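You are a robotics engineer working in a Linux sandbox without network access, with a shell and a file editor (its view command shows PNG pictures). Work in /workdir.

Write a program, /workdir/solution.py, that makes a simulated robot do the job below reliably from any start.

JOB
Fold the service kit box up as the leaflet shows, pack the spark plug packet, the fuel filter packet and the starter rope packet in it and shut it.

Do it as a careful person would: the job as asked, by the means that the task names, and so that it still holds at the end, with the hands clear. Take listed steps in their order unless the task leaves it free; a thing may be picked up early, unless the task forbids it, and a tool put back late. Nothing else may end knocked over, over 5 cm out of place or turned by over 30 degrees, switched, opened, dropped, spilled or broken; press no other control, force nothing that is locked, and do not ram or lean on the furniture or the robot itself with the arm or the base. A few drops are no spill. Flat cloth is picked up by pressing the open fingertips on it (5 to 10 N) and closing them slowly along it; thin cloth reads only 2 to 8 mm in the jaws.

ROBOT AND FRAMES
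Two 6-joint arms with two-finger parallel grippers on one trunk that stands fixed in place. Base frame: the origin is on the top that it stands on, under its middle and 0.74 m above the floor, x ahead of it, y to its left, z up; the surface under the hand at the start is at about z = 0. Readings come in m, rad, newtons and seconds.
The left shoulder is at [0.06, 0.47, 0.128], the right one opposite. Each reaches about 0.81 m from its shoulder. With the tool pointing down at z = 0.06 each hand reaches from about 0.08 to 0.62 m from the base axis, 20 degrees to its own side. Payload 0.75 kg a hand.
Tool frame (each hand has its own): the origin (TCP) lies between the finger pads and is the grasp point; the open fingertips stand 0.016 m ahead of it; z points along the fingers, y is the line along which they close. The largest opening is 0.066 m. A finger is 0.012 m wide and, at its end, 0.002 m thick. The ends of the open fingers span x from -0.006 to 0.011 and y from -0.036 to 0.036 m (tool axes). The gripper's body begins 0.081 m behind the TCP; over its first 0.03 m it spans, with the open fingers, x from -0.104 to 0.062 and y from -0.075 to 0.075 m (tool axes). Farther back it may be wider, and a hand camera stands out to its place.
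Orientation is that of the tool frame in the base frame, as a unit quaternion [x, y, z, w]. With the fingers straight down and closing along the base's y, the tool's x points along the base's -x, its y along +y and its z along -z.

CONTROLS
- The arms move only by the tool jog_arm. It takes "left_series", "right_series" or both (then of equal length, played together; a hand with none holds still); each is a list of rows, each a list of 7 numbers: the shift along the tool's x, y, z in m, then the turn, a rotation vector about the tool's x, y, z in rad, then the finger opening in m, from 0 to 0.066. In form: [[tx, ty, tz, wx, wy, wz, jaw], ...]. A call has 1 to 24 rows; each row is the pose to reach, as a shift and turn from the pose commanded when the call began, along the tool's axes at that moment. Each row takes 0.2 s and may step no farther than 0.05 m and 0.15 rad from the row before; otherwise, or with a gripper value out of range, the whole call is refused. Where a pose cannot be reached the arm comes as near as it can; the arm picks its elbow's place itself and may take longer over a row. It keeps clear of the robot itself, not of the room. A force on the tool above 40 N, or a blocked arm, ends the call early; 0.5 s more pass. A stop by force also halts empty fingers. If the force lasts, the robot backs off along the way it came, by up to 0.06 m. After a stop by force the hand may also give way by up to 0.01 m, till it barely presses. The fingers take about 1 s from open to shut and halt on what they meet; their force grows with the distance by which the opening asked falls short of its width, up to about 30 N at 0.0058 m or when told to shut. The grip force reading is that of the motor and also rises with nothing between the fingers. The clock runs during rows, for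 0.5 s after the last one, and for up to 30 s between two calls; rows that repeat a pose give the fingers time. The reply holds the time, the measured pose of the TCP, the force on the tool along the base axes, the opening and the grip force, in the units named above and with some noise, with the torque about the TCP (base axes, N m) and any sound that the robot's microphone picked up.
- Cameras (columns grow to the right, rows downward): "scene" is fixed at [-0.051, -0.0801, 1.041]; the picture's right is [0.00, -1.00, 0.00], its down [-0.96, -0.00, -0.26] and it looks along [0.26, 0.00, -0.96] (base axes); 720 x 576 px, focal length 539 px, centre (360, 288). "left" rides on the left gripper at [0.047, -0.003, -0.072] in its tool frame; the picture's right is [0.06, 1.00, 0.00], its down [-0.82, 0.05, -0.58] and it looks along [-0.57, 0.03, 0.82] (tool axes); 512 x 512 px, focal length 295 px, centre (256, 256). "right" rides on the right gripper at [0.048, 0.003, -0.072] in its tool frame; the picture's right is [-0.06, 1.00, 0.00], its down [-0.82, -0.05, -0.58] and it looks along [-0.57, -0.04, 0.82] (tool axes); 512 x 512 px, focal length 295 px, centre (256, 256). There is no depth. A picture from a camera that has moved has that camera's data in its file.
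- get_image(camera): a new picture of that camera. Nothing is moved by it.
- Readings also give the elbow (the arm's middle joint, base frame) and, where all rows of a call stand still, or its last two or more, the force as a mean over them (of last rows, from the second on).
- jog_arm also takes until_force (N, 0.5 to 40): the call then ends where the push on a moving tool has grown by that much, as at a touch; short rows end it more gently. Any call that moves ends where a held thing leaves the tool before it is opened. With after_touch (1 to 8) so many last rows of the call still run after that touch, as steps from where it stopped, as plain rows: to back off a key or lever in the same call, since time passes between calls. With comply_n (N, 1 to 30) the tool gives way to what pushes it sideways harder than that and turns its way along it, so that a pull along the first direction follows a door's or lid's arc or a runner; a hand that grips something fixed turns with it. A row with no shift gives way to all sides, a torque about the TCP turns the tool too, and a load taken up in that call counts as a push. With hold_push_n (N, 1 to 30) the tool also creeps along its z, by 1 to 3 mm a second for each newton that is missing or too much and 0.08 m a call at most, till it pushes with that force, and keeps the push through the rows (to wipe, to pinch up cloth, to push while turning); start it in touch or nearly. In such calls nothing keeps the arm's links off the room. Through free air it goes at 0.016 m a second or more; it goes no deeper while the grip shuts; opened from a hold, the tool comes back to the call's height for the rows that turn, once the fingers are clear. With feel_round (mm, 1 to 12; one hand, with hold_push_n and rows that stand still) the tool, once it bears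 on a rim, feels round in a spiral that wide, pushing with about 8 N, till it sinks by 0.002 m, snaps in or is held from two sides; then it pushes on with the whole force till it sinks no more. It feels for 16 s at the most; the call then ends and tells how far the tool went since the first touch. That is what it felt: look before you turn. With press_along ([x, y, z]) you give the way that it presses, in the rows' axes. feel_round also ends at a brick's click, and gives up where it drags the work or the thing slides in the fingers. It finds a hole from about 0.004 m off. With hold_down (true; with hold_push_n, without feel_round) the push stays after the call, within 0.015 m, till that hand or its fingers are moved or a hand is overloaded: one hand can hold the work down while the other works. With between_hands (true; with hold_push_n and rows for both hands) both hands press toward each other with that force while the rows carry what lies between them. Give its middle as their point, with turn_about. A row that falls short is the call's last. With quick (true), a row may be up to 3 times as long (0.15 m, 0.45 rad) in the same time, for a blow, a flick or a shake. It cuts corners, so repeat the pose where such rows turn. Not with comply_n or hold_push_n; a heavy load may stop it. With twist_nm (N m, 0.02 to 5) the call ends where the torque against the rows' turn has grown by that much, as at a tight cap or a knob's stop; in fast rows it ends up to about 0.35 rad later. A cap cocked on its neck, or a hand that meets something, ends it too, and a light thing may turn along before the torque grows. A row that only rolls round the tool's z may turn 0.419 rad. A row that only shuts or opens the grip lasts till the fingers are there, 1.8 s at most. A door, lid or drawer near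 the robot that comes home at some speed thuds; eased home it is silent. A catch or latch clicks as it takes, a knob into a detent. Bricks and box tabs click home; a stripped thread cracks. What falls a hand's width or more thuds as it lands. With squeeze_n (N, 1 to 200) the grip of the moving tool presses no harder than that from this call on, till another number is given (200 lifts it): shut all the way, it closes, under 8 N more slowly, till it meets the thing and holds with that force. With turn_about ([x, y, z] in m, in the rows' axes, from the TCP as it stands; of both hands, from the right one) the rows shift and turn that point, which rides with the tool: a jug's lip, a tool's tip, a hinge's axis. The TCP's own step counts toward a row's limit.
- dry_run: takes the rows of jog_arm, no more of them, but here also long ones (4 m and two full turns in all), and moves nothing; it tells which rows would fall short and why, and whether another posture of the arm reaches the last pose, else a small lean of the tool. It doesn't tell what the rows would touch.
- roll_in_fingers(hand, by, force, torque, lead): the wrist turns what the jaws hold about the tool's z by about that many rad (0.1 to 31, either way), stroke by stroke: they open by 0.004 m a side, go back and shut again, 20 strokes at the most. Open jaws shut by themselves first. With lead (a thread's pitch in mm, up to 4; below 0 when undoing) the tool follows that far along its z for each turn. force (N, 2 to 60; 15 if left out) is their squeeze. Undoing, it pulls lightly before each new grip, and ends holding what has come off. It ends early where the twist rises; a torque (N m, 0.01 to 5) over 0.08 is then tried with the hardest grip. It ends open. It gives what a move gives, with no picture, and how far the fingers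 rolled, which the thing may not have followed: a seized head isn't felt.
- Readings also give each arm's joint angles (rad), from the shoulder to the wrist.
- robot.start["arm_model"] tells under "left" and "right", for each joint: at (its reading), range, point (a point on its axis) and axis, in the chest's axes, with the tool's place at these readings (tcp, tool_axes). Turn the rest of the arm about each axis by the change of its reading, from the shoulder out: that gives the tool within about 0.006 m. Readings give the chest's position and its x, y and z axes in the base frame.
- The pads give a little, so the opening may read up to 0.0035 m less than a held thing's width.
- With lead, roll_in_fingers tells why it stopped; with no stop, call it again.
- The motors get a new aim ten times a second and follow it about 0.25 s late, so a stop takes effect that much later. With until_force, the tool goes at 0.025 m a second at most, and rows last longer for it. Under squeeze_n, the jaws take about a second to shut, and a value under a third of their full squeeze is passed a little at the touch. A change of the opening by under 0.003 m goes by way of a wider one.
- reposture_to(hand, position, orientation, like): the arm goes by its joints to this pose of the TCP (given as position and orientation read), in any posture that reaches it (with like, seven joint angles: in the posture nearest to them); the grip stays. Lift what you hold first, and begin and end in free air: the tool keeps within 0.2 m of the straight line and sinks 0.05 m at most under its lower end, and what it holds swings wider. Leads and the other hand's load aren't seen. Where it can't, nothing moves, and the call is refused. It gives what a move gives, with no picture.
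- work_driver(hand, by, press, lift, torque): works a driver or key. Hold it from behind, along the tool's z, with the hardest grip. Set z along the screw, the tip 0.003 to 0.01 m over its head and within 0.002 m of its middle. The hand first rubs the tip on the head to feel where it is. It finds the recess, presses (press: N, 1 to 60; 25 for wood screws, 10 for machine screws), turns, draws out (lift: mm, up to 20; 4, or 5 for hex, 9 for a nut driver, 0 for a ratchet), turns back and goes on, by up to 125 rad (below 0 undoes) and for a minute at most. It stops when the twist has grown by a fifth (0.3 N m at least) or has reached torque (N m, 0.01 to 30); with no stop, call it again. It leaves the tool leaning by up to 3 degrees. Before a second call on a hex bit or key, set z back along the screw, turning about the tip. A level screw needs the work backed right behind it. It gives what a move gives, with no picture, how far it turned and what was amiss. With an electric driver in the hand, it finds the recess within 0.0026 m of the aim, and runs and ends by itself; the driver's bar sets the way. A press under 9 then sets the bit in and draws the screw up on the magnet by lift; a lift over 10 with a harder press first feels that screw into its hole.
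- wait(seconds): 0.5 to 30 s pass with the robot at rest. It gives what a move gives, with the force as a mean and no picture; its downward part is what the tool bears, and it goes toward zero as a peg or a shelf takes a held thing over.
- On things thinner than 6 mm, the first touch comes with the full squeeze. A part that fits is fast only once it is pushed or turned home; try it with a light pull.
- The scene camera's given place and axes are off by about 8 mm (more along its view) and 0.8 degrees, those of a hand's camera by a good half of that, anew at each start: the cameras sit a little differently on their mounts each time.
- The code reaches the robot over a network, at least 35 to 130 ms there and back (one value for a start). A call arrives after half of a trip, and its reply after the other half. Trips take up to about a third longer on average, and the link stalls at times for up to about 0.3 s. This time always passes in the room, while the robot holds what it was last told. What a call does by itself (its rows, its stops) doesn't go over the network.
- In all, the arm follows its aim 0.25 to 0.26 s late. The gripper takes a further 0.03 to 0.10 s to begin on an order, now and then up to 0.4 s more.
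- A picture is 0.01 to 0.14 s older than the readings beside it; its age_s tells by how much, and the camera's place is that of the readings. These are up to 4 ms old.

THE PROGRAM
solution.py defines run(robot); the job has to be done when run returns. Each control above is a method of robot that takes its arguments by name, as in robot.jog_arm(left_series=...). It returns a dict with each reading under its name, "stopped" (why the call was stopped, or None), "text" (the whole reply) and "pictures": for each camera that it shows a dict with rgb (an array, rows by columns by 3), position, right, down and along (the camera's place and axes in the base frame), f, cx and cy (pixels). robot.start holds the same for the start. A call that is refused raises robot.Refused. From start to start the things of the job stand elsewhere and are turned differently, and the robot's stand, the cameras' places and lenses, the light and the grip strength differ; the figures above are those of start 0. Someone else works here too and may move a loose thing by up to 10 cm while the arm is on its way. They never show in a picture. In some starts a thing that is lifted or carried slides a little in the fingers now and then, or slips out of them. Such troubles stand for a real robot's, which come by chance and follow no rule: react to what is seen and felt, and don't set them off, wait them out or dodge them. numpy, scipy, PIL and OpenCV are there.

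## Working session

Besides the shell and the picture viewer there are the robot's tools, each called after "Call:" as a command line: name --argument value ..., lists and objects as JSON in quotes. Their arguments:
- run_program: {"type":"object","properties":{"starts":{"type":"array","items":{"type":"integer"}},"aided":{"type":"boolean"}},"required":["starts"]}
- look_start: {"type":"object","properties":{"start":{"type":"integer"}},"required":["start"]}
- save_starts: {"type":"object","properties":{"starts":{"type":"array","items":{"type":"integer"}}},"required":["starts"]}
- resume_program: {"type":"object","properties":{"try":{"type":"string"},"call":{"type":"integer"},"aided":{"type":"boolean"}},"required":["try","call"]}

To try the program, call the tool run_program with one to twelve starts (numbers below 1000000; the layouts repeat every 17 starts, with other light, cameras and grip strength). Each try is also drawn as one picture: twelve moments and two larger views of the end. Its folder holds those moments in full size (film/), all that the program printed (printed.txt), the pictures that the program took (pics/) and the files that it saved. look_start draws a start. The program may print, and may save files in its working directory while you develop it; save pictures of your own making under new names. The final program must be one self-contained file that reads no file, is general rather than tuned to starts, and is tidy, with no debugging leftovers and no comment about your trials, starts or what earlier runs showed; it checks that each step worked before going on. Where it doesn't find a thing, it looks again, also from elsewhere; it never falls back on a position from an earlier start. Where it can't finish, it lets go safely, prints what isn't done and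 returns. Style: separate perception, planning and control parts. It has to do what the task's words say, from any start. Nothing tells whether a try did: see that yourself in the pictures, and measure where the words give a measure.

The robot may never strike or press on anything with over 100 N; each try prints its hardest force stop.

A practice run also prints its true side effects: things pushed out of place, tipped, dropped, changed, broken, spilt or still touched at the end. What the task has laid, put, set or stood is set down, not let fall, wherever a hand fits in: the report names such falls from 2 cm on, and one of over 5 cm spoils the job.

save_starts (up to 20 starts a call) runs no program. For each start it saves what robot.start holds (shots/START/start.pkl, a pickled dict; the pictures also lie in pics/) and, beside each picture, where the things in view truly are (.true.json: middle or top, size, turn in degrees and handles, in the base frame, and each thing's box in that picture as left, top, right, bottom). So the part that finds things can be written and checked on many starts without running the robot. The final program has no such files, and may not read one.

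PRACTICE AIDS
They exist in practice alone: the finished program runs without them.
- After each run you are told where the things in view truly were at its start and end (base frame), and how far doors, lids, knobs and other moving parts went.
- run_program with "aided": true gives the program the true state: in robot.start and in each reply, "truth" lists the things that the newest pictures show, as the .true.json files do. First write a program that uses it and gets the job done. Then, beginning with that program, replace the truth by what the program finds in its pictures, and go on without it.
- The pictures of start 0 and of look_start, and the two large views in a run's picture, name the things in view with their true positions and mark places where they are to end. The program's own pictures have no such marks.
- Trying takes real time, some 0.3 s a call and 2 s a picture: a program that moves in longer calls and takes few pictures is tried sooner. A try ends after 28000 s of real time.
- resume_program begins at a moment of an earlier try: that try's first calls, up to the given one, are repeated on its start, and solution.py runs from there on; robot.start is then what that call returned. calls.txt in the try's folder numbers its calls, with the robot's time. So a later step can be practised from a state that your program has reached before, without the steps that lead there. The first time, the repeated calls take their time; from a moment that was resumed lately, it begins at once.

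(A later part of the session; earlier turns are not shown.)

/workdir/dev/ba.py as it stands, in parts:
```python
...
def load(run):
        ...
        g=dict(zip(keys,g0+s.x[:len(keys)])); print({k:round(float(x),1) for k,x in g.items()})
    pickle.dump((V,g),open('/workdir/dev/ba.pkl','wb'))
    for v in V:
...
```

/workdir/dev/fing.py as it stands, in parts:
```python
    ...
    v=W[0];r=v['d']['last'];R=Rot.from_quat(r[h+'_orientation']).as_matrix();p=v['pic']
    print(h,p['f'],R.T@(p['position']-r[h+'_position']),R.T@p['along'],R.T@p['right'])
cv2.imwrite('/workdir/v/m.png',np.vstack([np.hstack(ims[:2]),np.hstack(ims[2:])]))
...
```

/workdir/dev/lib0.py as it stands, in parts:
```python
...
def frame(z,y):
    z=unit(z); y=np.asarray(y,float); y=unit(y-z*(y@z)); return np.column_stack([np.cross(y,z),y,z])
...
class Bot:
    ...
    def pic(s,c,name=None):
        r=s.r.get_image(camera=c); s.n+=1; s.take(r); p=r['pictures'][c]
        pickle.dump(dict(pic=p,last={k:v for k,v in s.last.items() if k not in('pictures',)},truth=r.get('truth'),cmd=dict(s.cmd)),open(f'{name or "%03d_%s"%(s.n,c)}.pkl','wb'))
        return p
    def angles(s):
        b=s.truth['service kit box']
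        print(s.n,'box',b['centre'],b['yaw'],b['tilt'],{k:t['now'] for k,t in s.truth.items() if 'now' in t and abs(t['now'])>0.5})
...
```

```bash
mkdir -p /workdir/src; cd /workdir/src; cat > 10_geometry.py <<'E'
import itertools
from collections import namedtuple

import cv2
import numpy as np
from scipy.spatial.transform import Rotation

# ======================================================================================
# Geometry: poses (4 x 4 matrices), the arms and the carton
# ======================================================================================

EX, EY, EZ = np.eye(3)
HANDS = ("left", "right")
DEG = np.pi / 180


def unit(v):
    v = np.asarray(v, float)
    return v / np.maximum(np.linalg.norm(v, axis=-1, keepdims=True), 1e-12)


def rotation(vector):
    return Rotation.from_rotvec(vector).as_matrix()


def rotation_vector(matrix):
    return Rotation.from_matrix(matrix).as_rotvec()


def pose(position=(0, 0, 0), axes=np.eye(3)):
    T = np.eye(4)
    T[:3, :3], T[:3, 3] = axes, position
    return T


def inverse(T):
    return pose(-T[:3, :3].T @ T[:3, 3], T[:3, :3].T)


def transform(T, points):
    return np.asarray(points, float) @ T[:3, :3].T + T[:3, 3]


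def table_pose(x, y, yaw):
    c, s = np.cos(yaw), np.sin(yaw)
    return np.array([[c, -s, 0, x], [s, c, 0, y], [0, 0, 1, 0], [0, 0, 0, 1.0]])


def turn_about(point, vector):
    R = rotation(vector)
    return pose(point - R @ point, R)


def tool_axes(pointing, closing):
    """Tool orientation from the way the fingers point and the line along which they close."""
    z = unit(pointing)
    y = unit(closing - z * (z @ closing))
    return np.column_stack([np.cross(y, z), y, z])


def blend(A, B, t):
    turn = rotation_vector(A[:3, :3].T @ B[:3, :3])
    return pose(A[:3, 3] + t * (B[:3, 3] - A[:3, 3]), A[:3, :3] @ rotation(t * turn))


def wrap(angle):
    return (angle + np.pi) % (2 * np.pi) - np.pi


# ---- arms ----------------------------------------------------------------------------

SHOULDER = {"left": np.array([0.06, 0.47, 0.128]), "right": np.array([0.06, -0.47, 0.128])}
SENSE = {"left": -1.0, "right": 1.0}
UPPER_ARM, FOREARM, HAND_LENGTH, ELBOW_SET = 0.3059, 0.3, 0.2, 0.1962
JOINT_LOW = np.array([-2.9, -1.7, 0.35, -2.0, 0.3, -2.95])
JOINT_HIGH = np.array([2.9, 1.14, 3.0, 2.0, 2.1, 2.95])
JAW_OPEN = 0.066
TIP = np.array([0.0035, 0.0, 0.0155])      # middle of the shut fingertips in the tool frame


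def _about(axis, angle):
    c, s = np.cos(angle), np.sin(angle)
    i, j = (axis + 1) % 3, (axis + 2) % 3
    R = np.zeros(np.shape(angle) + (3, 3))
    R[..., axis, axis] = 1
    R[..., i, i] = R[..., j, j] = c
    R[..., j, i], R[..., i, j] = s, -s
    return R


def arm_chain(hand, q):
    """Tool poses, elbows and wrists for joint angles q (..., 6)."""
    q, s = np.asarray(q, float), SENSE[hand]
    waist = _about(2, s * q[..., 0])
    elbow = SHOULDER[hand] + UPPER_ARM * (waist @ _about(1, q[..., 1] + ELBOW_SET))[..., 2]
    forearm = waist @ _about(1, q[..., 1] + q[..., 2])
    wrist = elbow + FOREARM * forearm[..., 2]
    R = forearm @ _about(2, s * q[..., 3]) @ _about(1, q[..., 4]) @ _about(2, s * q[..., 5])
    T = np.zeros(q.shape[:-1] + (4, 4))
    T[..., :3, :3], T[..., :3, 3], T[..., 3, 3] = R, wrist + HAND_LENGTH * R[..., 2], 1
    return T, elbow, wrist


def forward(hand, q):
    return arm_chain(hand, q)[0]


def solve_joints(hand, T):
    """Joint angles (elbow up, wrist bent forward) for tool poses T (..., 4, 4); a pose out of
    reach gives the stretched arm, which lies outside the joint limits."""
    s, R = SENSE[hand], T[..., :3, :3]
    d = T[..., :3, 3] - HAND_LENGTH * R[..., 2] - SHOULDER[hand]
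    yaw = np.arctan2(d[..., 1], d[..., 0])
    cos = np.clip(((d * d).sum(-1) - UPPER_ARM ** 2 - FOREARM ** 2) / (2 * UPPER_ARM * FOREARM), -1, 1)
    bend = np.arccos(cos)
    lift = (np.arctan2(np.hypot(d[..., 0], d[..., 1]), d[..., 2])
            - np.arctan2(FOREARM * np.sin(bend), UPPER_ARM + FOREARM * cos))
    M = np.swapaxes(_about(2, yaw) @ _about(1, lift + bend), -1, -2) @ R
    return np.stack([s * yaw, lift - ELBOW_SET, bend + ELBOW_SET, s * np.arctan2(M[..., 1, 2], M[..., 0, 2]),
                     np.arccos(np.clip(M[..., 2, 2], -1, 1)), s * np.arctan2(M[..., 2, 1], -M[..., 2, 0])], -1)


def joint_margin(q):
    return np.minimum(q - JOINT_LOW, JOINT_HIGH - q).min(-1)


def joint_axes(hand, q):
    """Direction of each joint's axis and a point on it."""
    (T, elbow, wrist), s = arm_chain(hand, q), SENSE[hand]
    waist = _about(2, s * q[0])
    forearm = waist @ _about(1, q[1] + q[2])
    axes = [s * EZ, waist[:, 1], waist[:, 1], s * forearm[:, 2], (forearm @ _about(2, s * q[3]))[:, 1], s * T[:3, 2]]
    return np.array(axes), np.array([SHOULDER[hand], SHOULDER[hand], elbow, wrist, wrist, wrist])


def gravity_torque(hand, q):
    (T, elbow, wrist), (axes, points) = arm_chain(hand, q), joint_axes(hand, q)
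    links = [(0.8, 0.35 * SHOULDER[hand] + 0.65 * elbow, 2), (0.75, 0.4 * elbow + 0.6 * wrist, 3),
             (0.65, wrist + T[:3, :3] @ [-0.01, 0, 0.085], 6)]
    torque = np.zeros(6)
    for mass, centre, n in links:
        torque[:n] += (np.cross(centre - points[:n], -9.81 * mass * EZ) * axes[:n]).sum(1)
    return torque


def fingertip(side, jaw):
    """Middle of one fingertip's inner edge in the tool frame; side 0 gives the point between both."""
    return TIP + side * jaw / 2 * EY


def tool_at(point, axes, tool_point=TIP):
    """The tool pose that puts tool_point on point."""
    return pose(np.asarray(point, float) - axes @ tool_point, axes)


# ---- carton --------------------------------------------------------------------------
# Carton frame: origin on the table under the middle of the floor, x across, y towards the lid.

CARD = 0.003
HALF_WIDTH, HALF_DEPTH, WALL_HEIGHT = 0.0965, 0.0616, 0.048
EAR_HINGE, WING_HINGE, LID_HINGE, FLAP_HINGE = 0.0584, 0.092, 0.1085, 0.2216

Panel = namedtuple("Panel", "parent hinge outward outline cut")


def _panel(parent, hinge, outward, corners, creases, mirror=1):
    """corners run anticlockwise, in mm on the flat blank; creases numbers the sides that are not cut."""
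    outline = np.array(corners, float) * [mirror, 1] / 1000
    cut = [(outline[i], outline[(i + 1) % len(outline)])[::mirror] for i in range(len(outline)) if i not in creases]
    return Panel(parent, np.array([hinge[0] * mirror, hinge[1], CARD / 2]),
                 np.array([outward[0] * mirror, outward[1], 0.0]), outline[::mirror], cut)


def _both_halves(corners):
    return corners + [(-x, y) for x, y in corners[::-1]]


def _blank():
    floor = _panel(None, (0, 0), (0, 1), _both_halves([(96.5, -61.6), (96.5, 61.6)]), range(4))
    for x0, x1 in ((0.035, 0.0715), (-0.0715, -0.035)):
        slot = np.array([(x0, -0.0528), (x1, -0.0528), (x1, -0.0571), (x0, -0.0571)])
        floor.cut.extend(zip(slot, np.roll(slot, -1, 0)))
    panels = {
        "floor": floor,
        "front wall": _panel("floor", (0, -HALF_DEPTH), (0, -1), _both_halves([(98.2, -109.2), (98.2, -61.6)]), (1, 3)),
        "wall top": _panel("front wall", (0, -0.1087), (0, -1), _both_halves([(93.9, -115.6), (94.3, -109.2)]), (1, 3)),
        "inner wall": _panel("wall top", (0, -0.1156), (0, -1), _both_halves(
            [(36.2, -160.8), (37.2, -163.8), (69.4, -163.8), (70.4, -160.8), (91.2, -160.8), (93.9, -115.6)]), (5,)),
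        "back wall": _panel("floor", (0, HALF_DEPTH), (0, 1), _both_halves([(96.9, 61.6), (96.9, 108.5)]), (1, 3)),
        "lid": _panel("back wall", (0, LID_HINGE), (0, 1), _both_halves([(93, 108.5), (93, 222.5)]), range(4)),
        "flap": _panel("lid", (0, FLAP_HINGE), (0, 1), _both_halves([(87.5, 222.5), (75.9, 261.8)]), (3,)),
    }
    for name, s in (("left", -1), ("right", 1)):
        side = name + " side"
        panels[side] = _panel("floor", (HALF_WIDTH, 0), (1, 0),
                              [(96.5, -58.4), (143.9, -58.4), (143.9, 58.4), (96.5, 58.4)], (0, 2, 3), s)
        panels[name + " front ear"] = _panel(
            side, (0.121, -EAR_HINGE), (0, -1),
            [(99.9, -58.4), (99.9, -118.3), (131.9, -118.3), (142, -98.2), (142, -58.4)], (4,), s)
        panels[name + " back ear"] = _panel(
            side, (0.121, EAR_HINGE), (0, 1), [(99.9, 58.4), (142, 58.4), (142, 93.3), (132, 113.4), (99.9, 113.4)], (0,), s)
        panels[name + " wing"] = _panel(
            "lid", (WING_HINGE, 0.165), (1, 0), [(93, 115.5), (102.5, 117.7), (114.8, 129.4), (123.8, 143.3),
                                                 (131.5, 158.6), (131.5, 200.9), (93, 216)], (6,), s)
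    return panels


PANELS = _blank()
FLAT = {name: 0.0 for name in PANELS}


def panel_poses(angles):
    """For each panel, the pose that takes its points from the flat blank to their folded places."""
    poses = {"floor": np.eye(4)}
    for name, panel in PANELS.items():
        if panel.parent:
            poses[name] = poses[panel.parent] @ turn_about(panel.hinge, angles[name] * np.cross(panel.outward, EZ))
    return poses


def inside_outline(outline, points):
    """Which of the points (..., 2) lie in the polygon."""
    a, b = outline, np.roll(outline, -1, 0)
    x, y = points[..., 0, None], points[..., 1, None]
    crossing = a[:, 0] + (y - a[:, 1]) * (b[:, 0] - a[:, 0]) / np.where(b[:, 1] == a[:, 1], 1, b[:, 1] - a[:, 1])
    return (((a[:, 1] > y) != (b[:, 1] > y)) & (x < crossing)).sum(-1) % 2 == 1


def along_segments(segments, spacing):
    """Evenly spread points on line segments, with the direction of the segment at each."""
    points, directions = [], []
    for a, b in segments:
        n = max(1, int(np.linalg.norm(b - a) / spacing))
        points.append(a + np.outer(np.arange(1, n + 1) / (n + 1), b - a))
        directions.append(np.tile(unit(b - a), (n, 1)))
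    return np.vstack(points), np.vstack(directions)


def lifted(points, z):
    return np.concatenate([points, np.full(np.shape(points)[:-1] + (1,), z)], -1)


def _face_points(outline, spacing):
    low, high = outline.min(0), outline.max(0)
    counts = np.maximum(np.round((high - low) / spacing), 1).astype(int)
    grid = np.stack(np.meshgrid(*[(np.arange(n) + 0.5) / n for n in counts]), -1).reshape(-1, 2)
    points = low + grid * (high - low)
    return points[inside_outline(outline, points)]


CUT_EDGES = {name: along_segments(panel.cut, 0.003) for name, panel in PANELS.items() if panel.cut}
FACE_POINTS = {name: _face_points(panel.outline, 0.012) for name, panel in PANELS.items()}


E
cat > 20_perception.py <<'E'
# ======================================================================================
# Perception
# ======================================================================================


class View:
    """One picture with its camera's data as given, and the colour maps drawn from it."""

    def __init__(self, camera, picture, joints=None, tool=None, jaw=None):
        self.camera, self.joints, self.tool, self.jaw = camera, joints, tool, jaw
        axes = np.column_stack([picture["right"], picture["down"], picture["along"]])
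        self.given = pose(picture["position"], Rotation.from_matrix(axes).as_matrix())
        self.f, self.centre = picture["f"], np.array([picture["cx"], picture["cy"]]) - 0.5
        self.rgb = np.ascontiguousarray(picture["rgb"])
        self.size = np.array(self.rgb.shape[1::-1])
        r, g, b = np.moveaxis(self.rgb.astype(np.float32), 2, 0)
        self.tan = (r + g) / 2 - 0.75 * b          # high on card, lower on wood, near zero on the robot
        dark = ((self.rgb.max(2) < 110) & (r - b < 0.12 * r + 8)).astype(np.uint8)
        dark = cv2.morphologyEx(dark, cv2.MORPH_OPEN, np.ones((7, 7), np.uint8))
        self.robot = cv2.dilate(dark, np.ones((9, 9), np.uint8))

    def project(self, eye, points):
        """Pixels of points seen from the camera pose eye; points behind it land far outside."""
        p = (points - eye[:3, 3]) @ eye[:3, :3]
        return np.where(p[..., 2:] > 0.01, self.f * p[..., :2] / np.maximum(p[..., 2:], 0.01) + self.centre, -1e4)

    def on_plane(self, eye, pixels, z):
        rays = lifted((np.asarray(pixels, float) - self.centre) / self.f, 1.0) @ eye[:3, :3].T
        return eye[:3, 3] + rays * (z - eye[2, 3]) / np.minimum(rays[..., 2:], -1e-3)

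    def shows(self, pixels, border=3):
        return ((pixels > border) & (pixels < self.size - 1 - border)).all(-1)

    def pose_jacobian(self, eye, points):
        """Change of each pixel with a small shift and turn of the camera along its own axes."""
        x, y, z = ((points - eye[:3, 3]) @ eye[:3, :3]).T
        x, y, o = x / z, y / z, np.zeros_like(z)
        return self.f * np.stack([np.stack([-1 / z, o, x / z, x * y, -1 - x * x, y], -1),
                                  np.stack([o, -1 / z, y / z, 1 + y * y, -x * y, -x], -1)], 1)


def sample(image, pixels, outside=0.0):
    flat = np.asarray(pixels, np.float32).reshape(-1, 2)
    padded = np.resize(flat, (-(-max(len(flat), 1) // 512), 512, 2))
    values = cv2.remap(image, padded[..., 0], padded[..., 1], cv2.INTER_LINEAR, borderValue=outside)
    return values.reshape((-1,) + image.shape[2:])[:len(flat)].reshape(np.shape(pixels)[:-1] + image.shape[2:])


def nudge(step):
    return pose(step[:3], rotation(step[3:]))


def pose_step(A, B):
    D = inverse(A) @ B
    return np.r_[D[:3, 3], rotation_vector(D[:3, :3])]


def edge_normals(view, eye, points, tangents, outward):
    """Pixels of edge points, and the picture direction across each edge that leads off its face."""
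    pixels = view.project(eye, points)
    along = unit(view.project(eye, points + 1e-4 * tangents) - pixels)
    across = np.stack([along[:, 1], -along[:, 0]], -1)
    off_face = view.project(eye, points + 1e-4 * outward) - pixels
    return pixels, across * np.sign((across * off_face).sum(1, keepdims=True))


def find_steps(image, hidden, pixels, normals, reach):
    """Distance along each normal to the clearest fall in image, and how clear that fall is."""
    offsets = np.arange(-reach - 2, reach + 2.01, 0.5)
    line = pixels[:, None] + offsets[:, None] * normals[:, None]
    v = sample(image, line)
    fall = (v[:, :-4] + v[:, 1:-3] - v[:, 3:-1] - v[:, 4:]) / 2 / np.maximum(v[:, :-4], 60)
    fall[sample(hidden, line, 1)[:, 2:-2] > 0] = 0
    offsets = offsets[2:-2]
    best = np.clip(np.argmax(fall * np.exp(-0.5 * (offsets / reach) ** 2), 1), 1, len(offsets) - 2)
    a, b, c = (fall[np.arange(len(best)), best + k] for k in (-1, 0, 1))
    return offsets[best] + 0.5 * np.clip((a - c) / (2 * np.minimum(a - 2 * b + c, -1e-6)), -1, 1), b


def hidden_by_card(eye, points, poses, skip=()):
    """Which points (carton frame) have a panel between them and the camera."""
    hidden = np.zeros(len(points), bool)
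    for name, T in poses.items():
        if name in skip:
            continue
        back = inverse(T)
        a, b = transform(back, eye[:3, 3]) - CARD / 2 * EZ, transform(back, points) - CARD / 2 * EZ
        through = (a[2] * b[:, 2] < 0) & (np.abs(b[:, 2]) > 0.7 * CARD)
        if through.any():
            hits = a + (b[through] - a) * (a[2] / (a[2] - b[through, 2:]))
            hidden[through] |= inside_outline(PANELS[name].outline, hits[:, :2])
    return hidden


def visible_edges(view, eye, angles, names):
    """Points, tangents and outward directions of the cut edges of these panels that the camera sees."""
    poses, found = panel_poses(angles), [np.zeros((0, 9))]
    for name in names:
        if name not in CUT_EDGES:
            continue
        T, (flat, tangents) = poses[name], CUT_EDGES[name]
        local_eye = transform(inverse(T), eye[:3, 3])
        points = lifted(flat, CARD if local_eye[2] > CARD / 2 else 0.0)
        steep = np.abs(unit(local_eye - points)[:, 2]) > 0.15
        tangents = lifted(tangents, 0.0)
        found.append(np.hstack([transform(T, points), tangents @ T[:3, :3].T, np.cross(tangents, EZ) @ T[:3, :3].T])[steep])
    edges = np.vstack(found)
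    edges = edges[view.shows(view.project(eye, edges[:, :3]))]
    edges = edges[~hidden_by_card(eye, edges[:, :3], poses)]
    return edges[:, :3], edges[:, 3:6], edges[:, 6:]


EdgeFit = namedtuple("EdgeFit", "eye information matched share")


def fit_edges(view, start, prior, covariance, edges_from, reaches, image=None, hidden=None):
    """Camera pose that lays model edges on the picture's edges, held near prior by covariance."""
    image = view.tan if image is None else image
    hidden = view.robot if hidden is None else hidden
    eye, stiffness = start, np.linalg.inv(covariance)
    for reach in reaches:
        points, tangents, outward = edges_from(eye)
        if len(points) < 12:
            return None
        pixels, normals = edge_normals(view, eye, points, tangents, outward)
        shift, clearness = find_steps(image, hidden, pixels, normals, reach)
        in_view = max(1, (sample(hidden, pixels, 1) == 0).sum())
        keep = clearness > 0.13
        points, normals, target = points[keep], normals[keep], (pixels + shift[:, None] * normals)[keep]
        if len(points) < 12:
            return None
        scale = max(0.5, reach / 5)
        for _ in range(4):
            miss = ((target - view.project(eye, points)) * normals).sum(1)
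            J = np.einsum("ni,nij->nj", normals, view.pose_jacobian(eye, points))
            weight = 0.15 / (scale ** 2 + miss ** 2)
            information = J.T @ (J * weight[:, None])
            eye = eye @ nudge(np.linalg.solve(information + stiffness,
                                              J.T @ (weight * miss) + stiffness @ pose_step(eye, prior)))
    matched = int((np.abs(miss) < 1.0).sum())
    return EdgeFit(eye, information, matched, matched / in_view)


def fit_edges_widely(view, prior, covariance, edges_from, **maps):
    """fit_edges from starts spread over the prior's uncertainty; the best match is returned."""
    points = edges_from(prior)[0]
    if len(points) < 12:
        return None
    J = view.pose_jacobian(prior, points).reshape(-1, 6)
    root = np.linalg.cholesky(covariance)
    _, spread, ways = np.linalg.svd(J @ root / np.sqrt(len(points)), full_matrices=False)
    widest = float(np.clip(2 * spread[0], 5, 40))
    reaches = [widest * k for k in (1, 0.7, 0.5, 0.3, 0.2) if widest * k > 4] + [4, 3]
    starts = [prior] + [prior @ nudge(root @ way * k) for k in (1.3, -1.3, 2.6, -2.6)
                        for way, pixels in zip(ways[:3], spread) if pixels * abs(k) > 5]
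    best = None
    for start in starts:
        fit = fit_edges(view, start, prior, covariance, edges_from, reaches, **maps)
        if fit and (best is None or fit.matched * fit.share > best.matched * best.share):
            best = fit
        if best and best.share > 0.7 and best.matched > 100:
            break
    return best


def _finger_edges():
    found = []
    for s in (-1, 1):
        for a, b, outward in (((8.5, 33, 15.5), (-1.5, 33, 15.5), (0, -1, 0)), ((-2, 33, 13), (-6.8, 33, -14), (0, -1, 0)),
                              ((8.7, 35, 14.3), (13.2, 43.6, -8.3), (1, 0, 0))):
            points, tangents = along_segments([np.array([a, b]) * [1e-3, s * 1e-3, 1e-3]], 0.001)
            found.append((points, tangents, np.tile(np.multiply(outward, [1, s, 1]), (len(points), 1))))
    return tuple(np.vstack(part) for part in zip(*found))


FINGER_EDGES = _finger_edges()


class Estimator:
    """Kalman filter over the arms' joint offsets, the cameras' mounting errors and the carton's place."""

    OFFSETS = {"left": slice(0, 6), "right": slice(12, 18)}
    MOUNT = {"left": slice(6, 12), "right": slice(18, 24), "scene": slice(24, 30)}
    CARTON = slice(30, 33)
    PICTURE_NOISE = np.diag(np.r_[[0.0005] * 3, [0.002] * 3] ** 2)

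    def __init__(self):
        arm = [0.015, 0.012, 0.012, 0.04, 0.04, 0.04, 0.004, 0.004, 0.006, 0.007, 0.007, 0.007]
        self.state = np.zeros(33)
        self.covariance = np.diag(np.array(arm + arm + [0.008, 0.008, 0.016, 0.012, 0.012, 0.012, 1, 1, 1]) ** 2)

    @property
    def carton(self):
        return table_pose(*self.state[self.CARTON])

    def offsets(self, hand):
        return self.state[self.OFFSETS[hand]]

    def corrected(self, hand, joints, read_pose, state=None):
        """True pose of something on the hand whose pose is read as read_pose."""
        offsets = (self.state if state is None else state)[self.OFFSETS[hand]]
        return forward(hand, joints + offsets) @ inverse(forward(hand, joints)) @ read_pose

    def eye(self, view, state=None):
        """True pose of the view's camera in the base frame."""
        state = self.state if state is None else state
        eye = view.given @ nudge(state[self.MOUNT[view.camera]])
        return eye if view.camera == "scene" else self.corrected(view.camera, view.joints, eye, state)

    def carton_eye(self, view, state=None):
        state = self.state if state is None else state
        return inverse(table_pose(*state[self.CARTON])) @ self.eye(view, state)

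    def place_carton(self, place, shift, turn):
        """Take a new guess at the carton's place, that uncertain and unrelated to all else."""
        self.state[self.CARTON] = place
        self.covariance[self.CARTON, :] = self.covariance[:, self.CARTON] = 0
        self.loosen_carton(shift, turn)

    def loosen_carton(self, shift, turn):
        self.covariance[self.CARTON, self.CARTON] += np.diag([shift ** 2, shift ** 2, turn ** 2])

    def _linearised(self, predict, state):
        eye = predict(state)
        return eye, np.stack([pose_step(eye, predict(state + 1e-5 * e)) for e in np.eye(len(state))], 1) / 1e-5

    def _fuse(self, predict, edges_from, view, least_matched, least_share, **maps):
        eye, H = self._linearised(predict, self.state)
        spread = H @ self.covariance @ H.T + self.PICTURE_NOISE
        fit = fit_edges_widely(view, eye, spread * 4, edges_from, **maps)
        if fit is None or fit.matched < least_matched or fit.share < least_share:
            return None
        noise = np.linalg.inv(fit.information + np.eye(6)) + self.PICTURE_NOISE
        state = self.state
        for _ in range(2):
            eye, H = self._linearised(predict, state)
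            surprise = pose_step(eye, fit.eye) + H @ (state - self.state)
            weight = np.linalg.inv(H @ self.covariance @ H.T + noise)
            gain = self.covariance @ H.T @ weight
            state = self.state + gain @ surprise
        if surprise @ weight @ surprise > 45:
            return None
        self.state, self.covariance = state, self.covariance - gain @ H @ self.covariance
        self.covariance = (self.covariance + self.covariance.T) / 2
        return fit

    def observe_carton(self, view, angles, names):
        """Learn from the edges of the named panels; gives the fit, or None if they were not found."""
        return self._fuse(lambda state: self.carton_eye(view, state),
                          lambda eye: visible_edges(view, eye, angles, names), view, 45, 0.45)

    def observe_fingers(self, view):
        """Learn a hand camera's mounting from the outline of the open fingertips."""
        mount = inverse(view.tool) @ view.given
        return self._fuse(lambda state: mount @ nudge(state[self.MOUNT[view.camera]]), lambda eye: FINGER_EDGES,
                          view, 90, 0.75, image=np.float32(150) - np.minimum(view.tan, 100), hidden=0 * view.robot)


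E
cd ..; cat > build.sh <<'E'
#!/bin/bash
cd /workdir; cat src/[0-9]*.py > dev/core.py
E
chmod +x build.sh; ./build.sh; cat > dev/t_est.py <<'E'
from core import *
import pickle,glob,time
np.set_printoptions(precision=1,suppress=True,linewidth=200)
def mkview(d,h):
    r=d['last']
    if h=='scene': return View(h,d['pic'])
    return View(h,d['pic'],np.delete(r[h+'_joint angles'],2),pose(r[h+'_position'],Rotation.from_quat(r[h+'_orientation']).as_matrix()),r[h+'_grip_width'])
for run in('005_start4','005_start10','005_start6'):
    E=Estimator(); cnt={}
    for fn in sorted(glob.glob(f'/workdir/runs/{run}/*.pkl'))[:25]:
        d=pickle.load(open(fn,'rb')); h=fn[:-4].split('_')[-1]; v=mkview(d,h); t=time.time()
        if h=='scene':
            b=[t for t in d['truth'] if t['name']=='service kit box'][0]; E.place_carton([*b['centre'][:2],b['yaw']*DEG],.02,.05)
        cnt[h]=cnt.get(h,0)+1
        ff=E.observe_fingers(v) if h!='scene' and cnt[h]<3 else None
        f=E.observe_carton(v,FLAT,PANELS)
        if cnt[h] in(1,2,3,5,12) or not f: print(h,cnt[h],ff and ff[2:],f and (f.matched,round(f.share,2)),(E.state[30:32]-b['centre'][:2])*1e3,round(E.state[32]/DEG-b['yaw'],1),E.offsets(h)/DEG if h!='scene' else '',E.state[E.MOUNT[h]][:3]*1e3,round(time.time()-t,2))
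E
cd dev; python3 t_est.py
```

```text
scene 1 None (576, np.float64(0.9)) [-6.6 -5.5] -0.5  [-0.9 -1.1 -1.4] 0.05
right 1 None (202, np.float64(1.0)) [-3.1 -2.9] -0.7 [ 0.4 -0.1  0.  -1.5  1.6 -2.2] [-0.4  0.1 -2.7] 0.16
right 2 (122, np.float64(1.0)) (327, np.float64(0.87)) [-3.5 -2.7] -0.7 [ 0.4  0.   0.2 -1.6  1.2 -2.1] [-0.6  0.9 -4.8] 0.05
right 3 None (301, np.float64(0.87)) [-3.8 -1.3] -0.7 [ 0.4  0.2 -0.  -1.5  1.2 -1.9] [-0.7  0.9 -4.8] 0.03
right 5 None (173, np.float64(0.91)) [-2.3 -1.4] -0.6 [ 0.3  0.4 -0.3 -1.6  1.2 -2.2] [-0.7  0.7 -4.8] 0.03
right 12 None (295, np.float64(1.0)) [-1.7 -1.6] -0.6 [ 0.2  0.4 -0.3 -1.6  1.3 -2.4] [-0.7  0.4 -4.7] 0.03
left 1 (122, np.float64(1.0)) (496, np.float64(0.98)) [-1.1 -2. ] -0.7 [-0.4 -0.3  0.2  2.5 -1.1 -2.3] [ 0.9  3.1 -0.3] 0.06
left 2 (122, np.float64(1.0)) (429, np.float64(0.84)) [-0.  -2.6] -0.9 [-0.4 -0.2  0.   2.2 -1.2 -2.4] [ 1.1  2.4 -0.6] 0.05
left 3 None (250, np.float64(0.92)) [ 0.2 -2.7] -0.9 [-0.4 -0.1 -0.   2.2 -1.2 -2.4] [ 1.1  2.3 -0.6] 0.03
left 5 None (230, np.float64(0.74)) [ 0.2 -2.8] -0.9 [-0.4 -0.1 -0.   2.1 -1.3 -2.4] [ 1.1  2.2 -0.6] 0.03
left 12 None (267, np.float64(0.98)) [ 0.3 -3.2] -0.9 [-0.3 -0.1 -0.1  2.1 -1.3 -2.3] [ 1.3  2.1 -0.6] 0.03
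scene 1 None (593, np.float64(1.0)) [ 1.3 -2.6] -0.3  [ -0.4  -0.6 -12.3] 0.04
right 1 (104, np.float64(0.8524590163934426)) (248, np.float64(1.01)) [-0.7 -0.7] -0.5 [ 0.2  0.1  0.1 -0.6 -0.1 -2.4] [-2.7 -0.  -2.3] 0.06
right 2 (103, np.float64(0.8442622950819673)) (373, np.float64(1.0)) [ 0.8 -1.2] -0.3 [-0.   0.1  0.1 -0.6 -0.1 -2.9] [-2.7  0.1 -2.3] 0.05
right 3 None (264, np.float64(1.01)) [ 1.  -1.3] -0.3 [-0.   0.1  0.1 -0.7 -0.1 -2.9] [-2.6 -0.  -2.3] 0.03
right 5 None (209, np.float64(1.0)) [ 1.3 -1.4] -0.3 [ 0.   0.   0.1 -0.8 -0.2 -2.8] [-2.8 -0.3 -2.4] 0.03
right 12 None (352, np.float64(1.01)) [ 1.9 -1.1] -0.3 [ 0.   0.1  0.  -0.8 -0.2 -2.8] [-2.8 -0.6 -2.5] 0.03
left 1 None (304, np.float64(1.0)) [ 4.1 -2.1] -0.8 [ 1.7 -0.  -0.2 -2.4 -3.8  1.5] [-3.5 -4.   0.8] 0.15
left 2 None (307, np.float64(0.98)) [ 4.9 -2.5] -1.0 [ 1.7 -0.1  0.  -2.8 -4.1  1.5] [-4.5 -2.6  0.5] 0.15
left 3 None (288, np.float64(1.0)) [ 4.6 -2.6] -0.9 [ 2.   0.3 -0.  -2.8 -4.6  1.6] [-4.3  0.1 -2.7] 0.04
left 5 None (366, np.float64(0.98)) [ 4.7 -2.7] -1.0 [ 2.   0.5 -0.2 -2.7 -4.6  1.6] [-4.1  0.5 -3.2] 0.03
left 12 None (218, np.float64(0.9)) [ 4.8 -2.9] -1.0 [ 2.   0.6 -0.3 -2.7 -4.6  1.6] [-4.1  0.4 -3.1] 0.03
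scene 1 None (576, np.float64(1.0)) [-6.9  2.4] -0.2  [ 0.7 -1.  -1.2] 0.04
right 1 (97, np.float64(0.7950819672131147)) (229, np.float64(0.91)) [-2.1  0. ] -0.0 [-0.   0.1  0.1  0.1  0.7  2. ] [-6.7 -8.9  4.6] 0.14
right 2 (113, np.float64(0.9262295081967213)) (364, np.float64(0.91)) [-3.1  0.2] -0.1 [0.1 0.  0.1 0.2 0.7 1.9] [-6.4 -8.6  4.8] 0.04
right 3 None (201, np.float64(0.96)) [-2.9  0.7] -0.1 [ 0.1  0.1 -0.   0.2  0.7  1.9] [-6.5 -8.6  4.9] 0.03
right 5 None (169, np.float64(0.94)) [-2.4  0.1] -0.1 [0.  0.1 0.1 0.1 0.7 1.9] [-6.5 -8.7  4.8] 0.03
right 12 None (305, np.float64(0.92)) [-2.5  0.5] -0.1 [ 0.1  0.1 -0.   0.1  0.7  1.9] [-6.5 -8.9  4.9] 0.03
left 1 (119, np.float64(0.9754098360655737)) (224, np.float64(0.95)) [-2.6  0.8] -0.1 [ 1.5  0.4 -0.1 -2.9 -1.3  0.1] [0.1 5.1 1. ] 0.06
left 2 (111, np.float64(0.9098360655737705)) (362, np.float64(0.93)) [-1.5  0.5] -0.3 [ 1.6  0.4 -0.2 -3.2 -1.3 -0.2] [-0.3  5.3  1. ] 0.05
left 3 None (285, np.float64(0.97)) [-1.5  0.5] -0.3 [ 1.6  0.4 -0.2 -3.2 -1.4 -0.2] [-0.3  5.3  1. ] 0.03
left 5 None (197, np.float64(0.95)) [-1.5  0.6] -0.3 [ 1.6  0.4 -0.2 -3.2 -1.3 -0.2] [-0.4  5.2  0.9] 0.03
left 12 None (218, np.float64(0.91)) [-0.6  1.1] -0.5 [ 1.3  0.5 -0.4 -3.2 -1.  -0.6] [-0.3  4.9  1.1] 0.04
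```

```bash
cd /workdir/src; cat > 50_servo.py <<'E'
# ======================================================================================
# Control: the arms
# ======================================================================================


class Trouble(Exception):
    """A step did not work."""


class Arm:
    """One arm's latest readings, its last command, and a learnt model of how it trails commands."""

    def __init__(self, hand):
        self.hand = hand
        self.command, self.jaw_command = None, JAW_OPEN
        self.heading = np.zeros(6)
        # per joint: lag by friction (rad) and sag per unit of gravity torque (rad per N m)
        self.trail = np.array([[2.4, 0], [17.5, -3.6], [7, -1.9], [2, -20], [3, -16], [4, 0]]) / 1000
        self.trail_spread = np.array([np.diag([a, b]) ** 2.0 for a, b in
                                      np.array([[1, 0], [3, 0.5], [2, 0.5], [1, 8], [1, 6], [1.5, 0]]) / 1000])

    def read(self, reply):
        self.read_pose = pose(reply[self.hand + "_position"],
                              Rotation.from_quat(reply[self.hand + "_orientation"]).as_matrix())
        self.read_joints = np.delete(reply[self.hand + "_joint angles"], 2)
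        self.jaw = reply[self.hand + "_grip_width"]
        self.force = np.array(reply[self.hand + "_contact_force"])

    def lead(self, joints, heading):
        """How far the command must lie beyond joints for the arm to get there."""
        return self.trail[:, 0] * heading + self.trail[:, 1] * gravity_torque(self.hand, joints)

    def learn(self, moving):
        """Refine the trailing model from where the joints that were moving have come to rest."""
        lag = solve_joints(self.hand, self.command) - self.read_joints
        for j, terms in enumerate(np.column_stack([self.heading, gravity_torque(self.hand, self.read_joints)])):
            if moving[j]:
                gain = self.trail_spread[j] @ terms / (terms @ self.trail_spread[j] @ terms + 0.002 ** 2)
                self.trail[j] += gain * np.clip(lag[j] - terms @ self.trail[j], -0.006, 0.006)
                self.trail_spread[j] -= np.outer(gain, terms @ self.trail_spread[j])


class Servo:
    """Moves the true tool poses along given paths, allowing for joint offsets, friction and sag."""

    ROWS = 24

    def __init__(self, robot, estimator):
        self.robot, self.estimator = robot, estimator
        self.arms = {hand: Arm(hand) for hand in HANDS}
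        self.heard = []
        self._read(robot.start)
        for hand in HANDS:
            self._guess_command(hand)

    def _read(self, reply):
        self.reply = reply
        for arm in self.arms.values():
            arm.read(reply)

    def _guess_command(self, hand):
        arm = self.arms[hand]
        arm.command = forward(hand, arm.read_joints + arm.lead(arm.read_joints, np.zeros(6)))

    def joints(self, hand):
        return solve_joints(hand, self.tool(hand))

    def tool(self, hand):
        arm = self.arms[hand]
        return self.estimator.corrected(hand, arm.read_joints, arm.read_pose)

    def view(self, camera, picture=None):
        picture = picture or self.robot.get_image(camera=camera)["pictures"][camera]
        if camera == "scene":
            return View(camera, picture)
        arm = self.arms[camera]
        return View(camera, picture, arm.read_joints, arm.read_pose, arm.jaw)

    def wait(self, seconds):
        self._read(self.robot.wait(seconds=seconds))

    def reposture(self, hand, joints):
        """Go by the joints to a posture; this also makes the commanded pose known exactly."""
        arm = self.arms[hand]
        target = joints - self.estimator.offsets(hand)
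        arm.heading = np.sign(target - arm.read_joints)
        target = target + arm.lead(target, arm.heading)
        T = forward(hand, target)
        self._read(self.robot.reposture_to(hand=hand, position=T[:3, 3].tolist(), like=np.insert(target, 2, 0).tolist(),
                                           orientation=Rotation.from_matrix(T[:3, :3]).as_quat().tolist()))
        arm.command = T

    def _commands(self, hand, path):
        """Commanded poses, jaw openings and joint headings that make the arm pass through path."""
        arm, rows = self.arms[hand], []
        last, heading, command = arm.read_joints.copy(), arm.heading, arm.command
        for joints, jaw in path:
            joints = joints - self.estimator.offsets(hand)
            change = joints - last
            moving = np.abs(change) > 0.0012
            heading, last = np.where(moving, np.sign(change), heading), np.where(moving, joints, last)
            target = forward(hand, joints + arm.lead(joints, heading))
            step = pose_step(command, target)
            parts = int(max(np.linalg.norm(step[:3]) / 0.048, np.linalg.norm(step[3:]) / 0.145)) + 1
            rows += [(blend(command, target, k / parts), jaw, heading, np.abs(change) > 0.004) for k in range(1, parts + 1)]
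            command = target
        return rows

    def _play(self, commands, options):
        count = max(len(rows) for rows in commands.values())
        commands = {hand: rows + rows[-1:] * (count - len(rows)) for hand, rows in commands.items()}
        for first in range(0, count, self.ROWS):
            series = {hand + "_series": [[*pose_step(self.arms[hand].command, row[0]).tolist(), float(row[1])]
                                         for row in rows[first:first + self.ROWS]] for hand, rows in commands.items()}
            self._read(self.robot.jog_arm(**series, **options))
            for hand, rows in commands.items():
                arm = self.arms[hand]
                arm.command, arm.jaw_command, arm.heading = rows[first:first + self.ROWS][-1][:3]
            if self.reply["stopped"]:
                for hand in commands:
                    self._guess_command(hand)
                raise Trouble("the arm stopped: " + self.reply["stopped"])

    def follow(self, paths, free=False, **options):
        """Play {hand: [(true joint angles, jaw), ...]}, one entry a row; free says that nothing is touched."""
        commands = {hand: self._commands(hand, path) for hand, path in paths.items()}
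        self._play(commands, options)
        if free:
            for hand, rows in commands.items():
                self.arms[hand].learn(rows[-1][3])

    def straight(self, hand, waypoints, step=0.02, turn=0.1, start=None):
        """Rows along straight tool moves through waypoints (pose, jaw); a jaw of None stays as it is."""
        last, jaw, path = self.tool(hand) if start is None else start, self.arms[hand].jaw_command, []
        for T, next_jaw in waypoints:
            next_jaw = jaw if next_jaw is None else next_jaw
            move = pose_step(last, T)
            n = max(1, int(np.ceil(max(np.linalg.norm(move[:3]) / step, np.linalg.norm(move[3:]) / turn,
                                       abs(next_jaw - jaw) / 0.012))))
            path += [(solve_joints(hand, blend(last, T, k / n)), jaw + (next_jaw - jaw) * k / n) for k in range(1, n + 1)]
            last, jaw = T, next_jaw
        return path

    def move(self, hand, waypoints, step=0.02, turn=0.1, free=False, **options):
        self.follow({hand: self.straight(hand, waypoints, step, turn)}, free, **options)

    def settle(self, hand, T, within=0.0012):
        """Correct what is left of the error at T, in free air."""
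        for _ in range(3):
            if np.linalg.norm(self.tool(hand)[:3, 3] - T[:3, 3]) < within:
                return
            self.move(hand, [(T, None)])

    def grip(self, hand, jaw, **options):
        arm = self.arms[hand]
        self._play({hand: [(arm.command, jaw, arm.heading)] * 2}, options)


E
cd ..; ./build.sh; cat > dev/h.py <<'E'
# dev harness: proxy that logs, keeps truth, and snapshots state for resume
import sys,pickle,os,time,glob
from core import *
np.set_printoptions(precision=1,suppress=True,linewidth=220)
class Proxy:
    def __init__(s,r,n=0):
        s._r=r; s.start=r.start; s.Refused=r.Refused; s.n=n; s.truth={}; s.log=open('log.pkl','ab'); s.take(r.start)
    def take(s,r):
        for t in r.get('truth') or []: s.truth[t['name'].replace('service kit box ','')]=dict(t,n=s.n)
    def __getattr__(s,name):
        def f(**k):
            s.n+=1; r=getattr(s._r,name)(**k); s.take(r)
            for key in r:
                if not key.startswith(('left_','right_','chest')) and key not in('stopped','text','t','truth','pictures','taken'): print('   [%d]'%s.n,key,r[key])
            if r['stopped']: print('   [%d] STOP'%s.n,r['stopped'])
            pickle.dump((s.n,name,k,{a:b for a,b in r.items() if a not in('pictures','text')}),s.log); s.log.flush()
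            if name=='get_image':
                s.lastpic=(s.n,k['camera'])
                cv2.imwrite('c%03d_%s.png'%s.lastpic,r['pictures'][k['camera']]['rgb'][:,:,::-1])
            return r
        return f
SHORT=lambda k:''.join(w[0] for w in k.split()).upper() if ' ' in k else k
class Dev:
    def __init__(s,robot,snap=None):
        st=pickle.load(open('/workdir/runs/%s/snap%d.pkl'%snap,'rb')) if snap else None
        s.r=Proxy(robot,st['n'] if st else 0); s.E=Estimator(); s.S=Servo(s.r,s.E); s.ang=dict(FLAT); s.x={}
        if st:
            s.E.__dict__.update(st['E']); s.ang=st['ang']; s.x=st['x']; s.r.truth=st['truth']
            for h in HANDS: s.S.arms[h].__dict__.update(st['arms'][h])
    def snap(s,tag=''):
        pickle.dump(dict(n=s.r.n,E=s.E.__dict__,ang=s.ang,x=s.x,truth=s.r.truth,arms={h:s.S.arms[h].__dict__ for h in HANDS}),open('snap%d.pkl'%s.r.n,'wb')); print('SNAP',s.r.n,tag)
    def tbox(s):
        b=s.r.truth['service kit box']; return [*b['centre'][:2],b['yaw']*DEG]
    def tang(s):
        for k,t in s.r.truth.items():
            if 'now' in t: s.ang[k.replace('lid wing','wing').replace('lid flap','flap')]=t['now']*DEG
    def state(s,tag=''):
        b=s.r.truth['service kit box']
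        print(s.r.n,tag,'box',b['centre'],b['yaw'],b['tilt'],' '.join('%s%s=%.0f'%('' if t['n']==s.r.n else '~',SHORT(k),t['now']) for k,t in s.r.truth.items() if 'now' in t and abs(t['now'])>1))
    def see(s,cam,tag='',names=None,loose=.003):
        v=s.S.view(cam); s.tang(); s.E.loosen_carton(loose,loose*8)
        f=s.E.observe_carton(v,s.ang,names or PANELS)
        pickle.dump(dict(v={k:x for k,x in v.__dict__.items() if k not in('tan','robot')},E=s.E.__dict__,ang=dict(s.ang),truth=s.r.truth),open('v%03d_%s.pkl'%(s.r.n,cam),'wb'))
        s.state('%s fit=%s'%(tag,f and '%d/%.2f'%f[2:])); return v
    def show(s,h,T=None,tag='',side=0):
        a=s.S.arms[h]; t=s.S.tool(h); tip=transform(inverse(s.E.carton)@t,fingertip(side,a.jaw))
        print(s.r.n,tag,h[0],'tip',tip*1e3,*(['err',(t-T)[:3,3]*1e3] if T is not None else []),'F',s.E.carton[:3,:3].T@a.force,'w %.1f'%(a.jaw*1e3))
E
cat > solution.py <<'E'
import sys; sys.path.insert(0,'/workdir/dev')
from h import *
def run(robot):
    d=Dev(robot); S,E=d.S,d.E
    E.place_carton(d.tbox(),.01,.03); d.see('scene')
    D=tool_axes(-EZ,EY); rng=np.random.default_rng(0)
    S.reposture('left',solve_joints('left',pose([.2,.3,.22],D)))
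    S.reposture('right',solve_joints('right',pose([.22,-.3,.22],D)))
    for h,o,ctr in(('right',[.22,-.42,.25],[.2,-.16,.13]),('left',[.2,.3,.22],[.2,-.03,.13])):
        for k,(a,l) in enumerate([(0,0),(1.2,.3),(-1.,.35)]):
            T=pose(ctr,rotation([-l if h=='left' else l*(-1)**k,l/2,0])@rotation(a*EZ)@D)
            S.move(h,[(T,None)],.035,free=True); d.show(h,T); v=d.see(h,loose=0); print(bool(E.observe_fingers(v)))
        for k in range(8):
            T=T.copy(); T[:3,3]=ctr+rng.uniform(-1,1,3)*(.04 if k<4 else .006)
            S.move(h,[(T,None)],.02,free=True); d.show(h,T)
        print(S.arms[h].trail.T*1e3)
        S.move(h,[(pose(o,D),None)],.035,free=True)
    d.snap()
E
```

```text
(no output)
```

Call:
run_program --starts '[4]' --aided true

```text
start 4: the program ran to its end; ended at 47 s after 33 calls; force stops 0; side effects: none; picture: runs/006_start4/film.png
truly, at the start (base frame, m): service kit box middle [0.214, -0.144, 0.002], turned -38.0 degrees; spark plug packet middle [0.087, 0.098, 0.01], turned 172.0 degrees; service kit box inside top [0.215, -0.143, 0.003], turned -38.0 degrees; fuel filter packet middle [0.237, 0.162, 0.01], turned 120.0 degrees; starter rope packet middle [0.677, 0.152, 0.009], turned 20.0 degrees; service kit box right back ear middle [0.36, -0.153, 0.002], turned to 0.0 degrees (shut 90.0, open 0.0); service kit box right side middle [0.308, -0.219, 0.002], turned to 0.0 degrees (shut 90.0, open 0.0); box leaflet middle [0.549, -0.132, 0.133], turned -105.0 degrees; service kit box right lid wing middle [0.404, -0.081, 0.002], turned to 0.0 degrees (shut 90.0, open 0.0); service kit box lid flap middle [0.363, 0.044, 0.002], turned to 0.0 degrees (shut 90.0, open 0.0); service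 kit box right front ear middle [0.253, -0.287, 0.002], turned to -0.0 degrees (shut 90.0, open 0.0); service kit box back wall middle [0.267, -0.077, 0.002], turned to -0.0 degrees (shut 90.0, open 0.0); service kit box left lid wing middle [0.232, 0.055, 0.002], turned to 0.0 degrees (shut 90.0, open 0.0); service kit box lid middle [0.316, -0.015, 0.002], turned to -0.0 degrees (shut 90.0, open 0.0); service kit box front wall middle [0.16, -0.211, 0.002], turned to -0.0 degrees (shut 90.0, open 0.0); service kit box wall top middle [0.144, -0.232, 0.002], turned to -0.0 degrees (shut 90.0, open 0.0)
truly, at the end (base frame, m): service kit box middle [0.214, -0.144, 0.002], turned -38.0 degrees; spark plug packet middle [0.087, 0.098, 0.01], turned 172.0 degrees; service kit box inside top [0.215, -0.143, 0.003], turned -38.0 degrees; fuel filter packet middle [0.237, 0.162, 0.01], turned 120.0 degrees; starter rope packet middle [0.677, 0.152, 0.009], turned 20.0 degrees; red spray tip middle [0.18, 0.35, 0.008], turned -83.0 degrees; service kit box right front ear middle [0.253, -0.287, 0.002], turned to -0.0 degrees (shut 90.0, open 0.0); service kit box inner wall middle [0.127, -0.253, 0.002], turned to -0.0 degrees (shut 90.0, open 0.0); service kit box wall top middle [0.144, -0.232, 0.002], turned to -0.0 degrees (shut 90.0, open 0.0); service kit box left lid wing middle [0.232, 0.055, 0.002], turned to 0.0 degrees (shut 90.0, open 0.0); service kit box front wall middle [0.16, -0.211, 0.002], turned to -0.0 degrees (shut 90.0, open 0.0); service kit box right side middle [0.308, -0.219, 0.002], turned to 0.0 degrees (shut 90.0, open 0.0); service kit box left back ear middle [0.172, -0.003, 0.002], turned to 0.0 degrees (shut 90.0, open 0.0); service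 kit box lid flap middle [0.363, 0.044, 0.002], turned to 0.0 degrees (shut 90.0, open 0.0); service kit box right back ear middle [0.36, -0.153, 0.002], turned to 0.0 degrees (shut 90.0, open 0.0); service kit box lid middle [0.316, -0.015, 0.002], turned to -0.0 degrees (shut 90.0, open 0.0)
truly, parts that move: service kit box right back ear turns from 90 (shut) to 0 (open) degrees: 0 at the start, 0 to 0 on the way, 0 at the end; service kit box right side turns from 90 (shut) to 0 (open) degrees: 0 at the start, 0 to 0 on the way, 0 at the end; service kit box right lid wing turns from 90 (shut) to 0 (open) degrees: 0 at the start, 0 to 0 on the way, 0 at the end; service kit box lid flap turns from 90 (shut) to 0 (open) degrees: 0 at the start, 0 to 0 on the way, 0 at the end; service kit box right front ear turns from 90 (shut) to 0 (open) degrees: -0 at the start, -0 to -0 on the way, -0 at the end; service kit box back wall turns from 90 (shut) to 0 (open) degrees: -0 at the start, -0 to -0 on the way, -0 at the end; service kit box left lid wing turns from 90 (shut) to 0 (open) degrees: 0 at the start, 0 to 0 on the way, 0 at the end; service kit box lid turns from 90 (shut) to 0 (open) degrees: -0 at the start, -0 to -0 on the way, -0 at the end
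-4.887]
15  r tip [-15.1 -16.3 114.2] err [-0.7 -1.  -3.3] F [ 1.8 -4.6  1.5] w 66.0
   [16] right joints allow a turn about the tool's z of [1.222, -4.712]
16  r tip [-11.8 -16.5 111.5] err [0.2 1.9 0.2] F [-1.6 11.5  0.3] w 66.0
   [17] right joints allow a turn about the tool's z of [1.222, -4.887]
17  r tip [-15.4 -15.  119.6] err [0.5 2.3 0.8] F [ 0.3  0.2 -8.3] w 66.0
[[  2.9  17.5   9.    3.4   3.6   4.6]
 [  0.   -3.9  -2.3 -16.4 -16.2   0. ]]
   [18] right joints allow a turn about the tool's z of [2.618, -3.316]
   [19] left joints allow a turn about the tool's z of [4.363, -1.745]
19  l tip [-86.8  82.3 118.4] err [-0.3  3.   3.9] F [-17.1  12.6  -5.4] w 65.8
20  fit=265/0.96 box [0.214, -0.144, 0.002] -38.0 0 
True
   [21] left joints allow a turn about the tool's z of [5.411, -0.698]
21  l tip [-80.9  74.2 113.4] err [-0.1 -0.1 -3. ] F [ 17.8 -10.5   1.3] w 65.8
22  fit=179/1.00 box [0.214, -0.144, 0.002] -38.0 0 
True
   [23] left joints allow a turn about the tool's z of [3.142, -2.967]
23  l tip [-84.2  77.6 116. ] err [ 0.3 -0.5  1. ] F [ 2.1 -1.2 -6.6] w 65.8
24  fit=391/0.93 box [0.214, -0.144, 0.002] -38.0 0 
True
   [25] left joints allow a turn about the tool's z of [3.142, -2.793]
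25  l tip [-72.3  75.2 153.9] err [ 1.  -1.  -0.9] F [-17.5   7.7  -5.4] w 65.8
   [26] left joints allow a turn about the tool's z of [2.967, -2.967]
26  l tip [-65.1 111.8 128.1] err [ 0.2 -1.2  1. ] F [19.  -8.9  2.3] w 65.8
   [27] left joints allow a turn about the tool's z of [3.142, -2.967]
27  l tip [-68.6  79.2  84.8] err [ 0.5 -0.7 -1. ] F [ 3.4 -1.2  5.3] w 65.8
   [28] left joints allow a turn about the tool's z of [2.967, -2.967]
28  l tip [-73.3  89.2 100.4] err [ 0.4 -0.9  0.6] F [15.7 -9.1  0. ] w 65.8
   [29] left joints allow a turn about the tool's z of [3.142, -2.793]
29  l tip [-89.8  80.3 120.5] err [-0.2 -0.2  0.4] F [16.6 -9.  -0.4] w 65.8
   [30] left joints allow a turn about the tool's z of [3.142, -2.967]
30  l tip [-89.1  77.1 111.9] err [ 0.   0.7 -1. ] F [1.3 0.  5.2] w 65.8
   [31] left joints allow a turn about the tool's z of [3.142, -2.793]
31  l tip [-83.8  76.8 115.2] err [ 1.1 -0.1  1.5] F [-15.5   7.7  -2.4] w 65.8
   [32] left joints allow a turn about the tool's z of [3.142, -2.967]
32  l tip [-79.8  77.4 117.3] err [ 1.  -0.7  0.8] F [-15.7   8.3  -3.3] w 65.8
[[  2.4  21.1   9.4   1.8   1.6   3.8]
 [  0.   -3.9  -2.  -17.8 -13.3   0. ]]
   [33] left joints allow a turn about the tool's z of [3.84, -2.094]
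SNAP 33
```

```bash
cd /workdir; cat runs/006_start4/printed.txt | head -22
```

```text
1  fit=576/0.90 box [0.214, -0.144, 0.002] -38.0 0 
   [4] right joints allow a turn about the tool's z of [1.92, -4.189]
4  r tip [ -1.3 -20.8 112.9] err [-0.1 -2.6 -1.6] F [ 3.2 -9.6 -2.5] w 66.0
5  fit=286/0.98 box [0.214, -0.144, 0.002] -38.0 0 
True
   [6] right joints allow a turn about the tool's z of [2.967, -2.967]
6  r tip [  0.3 -24.5 115.4] err [-0.2  1.  -1.1] F [  3.9 -13.   -3.5] w 66.0
7  fit=408/0.97 box [0.214, -0.144, 0.002] -38.0 0 
True
   [8] right joints allow a turn about the tool's z of [1.222, -4.712]
8  r tip [ -9.4 -15.3 117.8] err [-0.1 -0.2  0.8] F [ 1.  12.3  1.1] w 66.0
9  fit=309/0.96 box [0.214, -0.144, 0.002] -38.0 0 
True
   [10] right joints allow a turn about the tool's z of [1.396, -4.712]
10  r tip [ 10.2 -25.2  79.9] err [-1.3 -1.1 -0.4] F [-0.9  2.   6.6] w 66.0
   [11] right joints allow a turn about the tool's z of [1.047, -5.061]
11  r tip [-54.3 -19.9 152.1] err [ 1.1 -0.3  2.1] F [ 1.2  0.8 -7.6] w 66.0
   [12] right joints allow a turn about the tool's z of [1.222, -4.887]
12  r tip [-13.7   4.7 120.4] err [ 1.   0.5 -0.1] F [ -0.2 -10.   -1.8] w 66.0
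   [13] right joints allow a turn about the tool's z of [1.222, -4.712]
13  r tip [ 3.5 25.9 77.2] err [ 1.5 -0.5 -0. ] F [0.3 0.5 4. ] w 66.0
   [14] right joints allow a turn about the tool's z of [1.222, -4.712]
```

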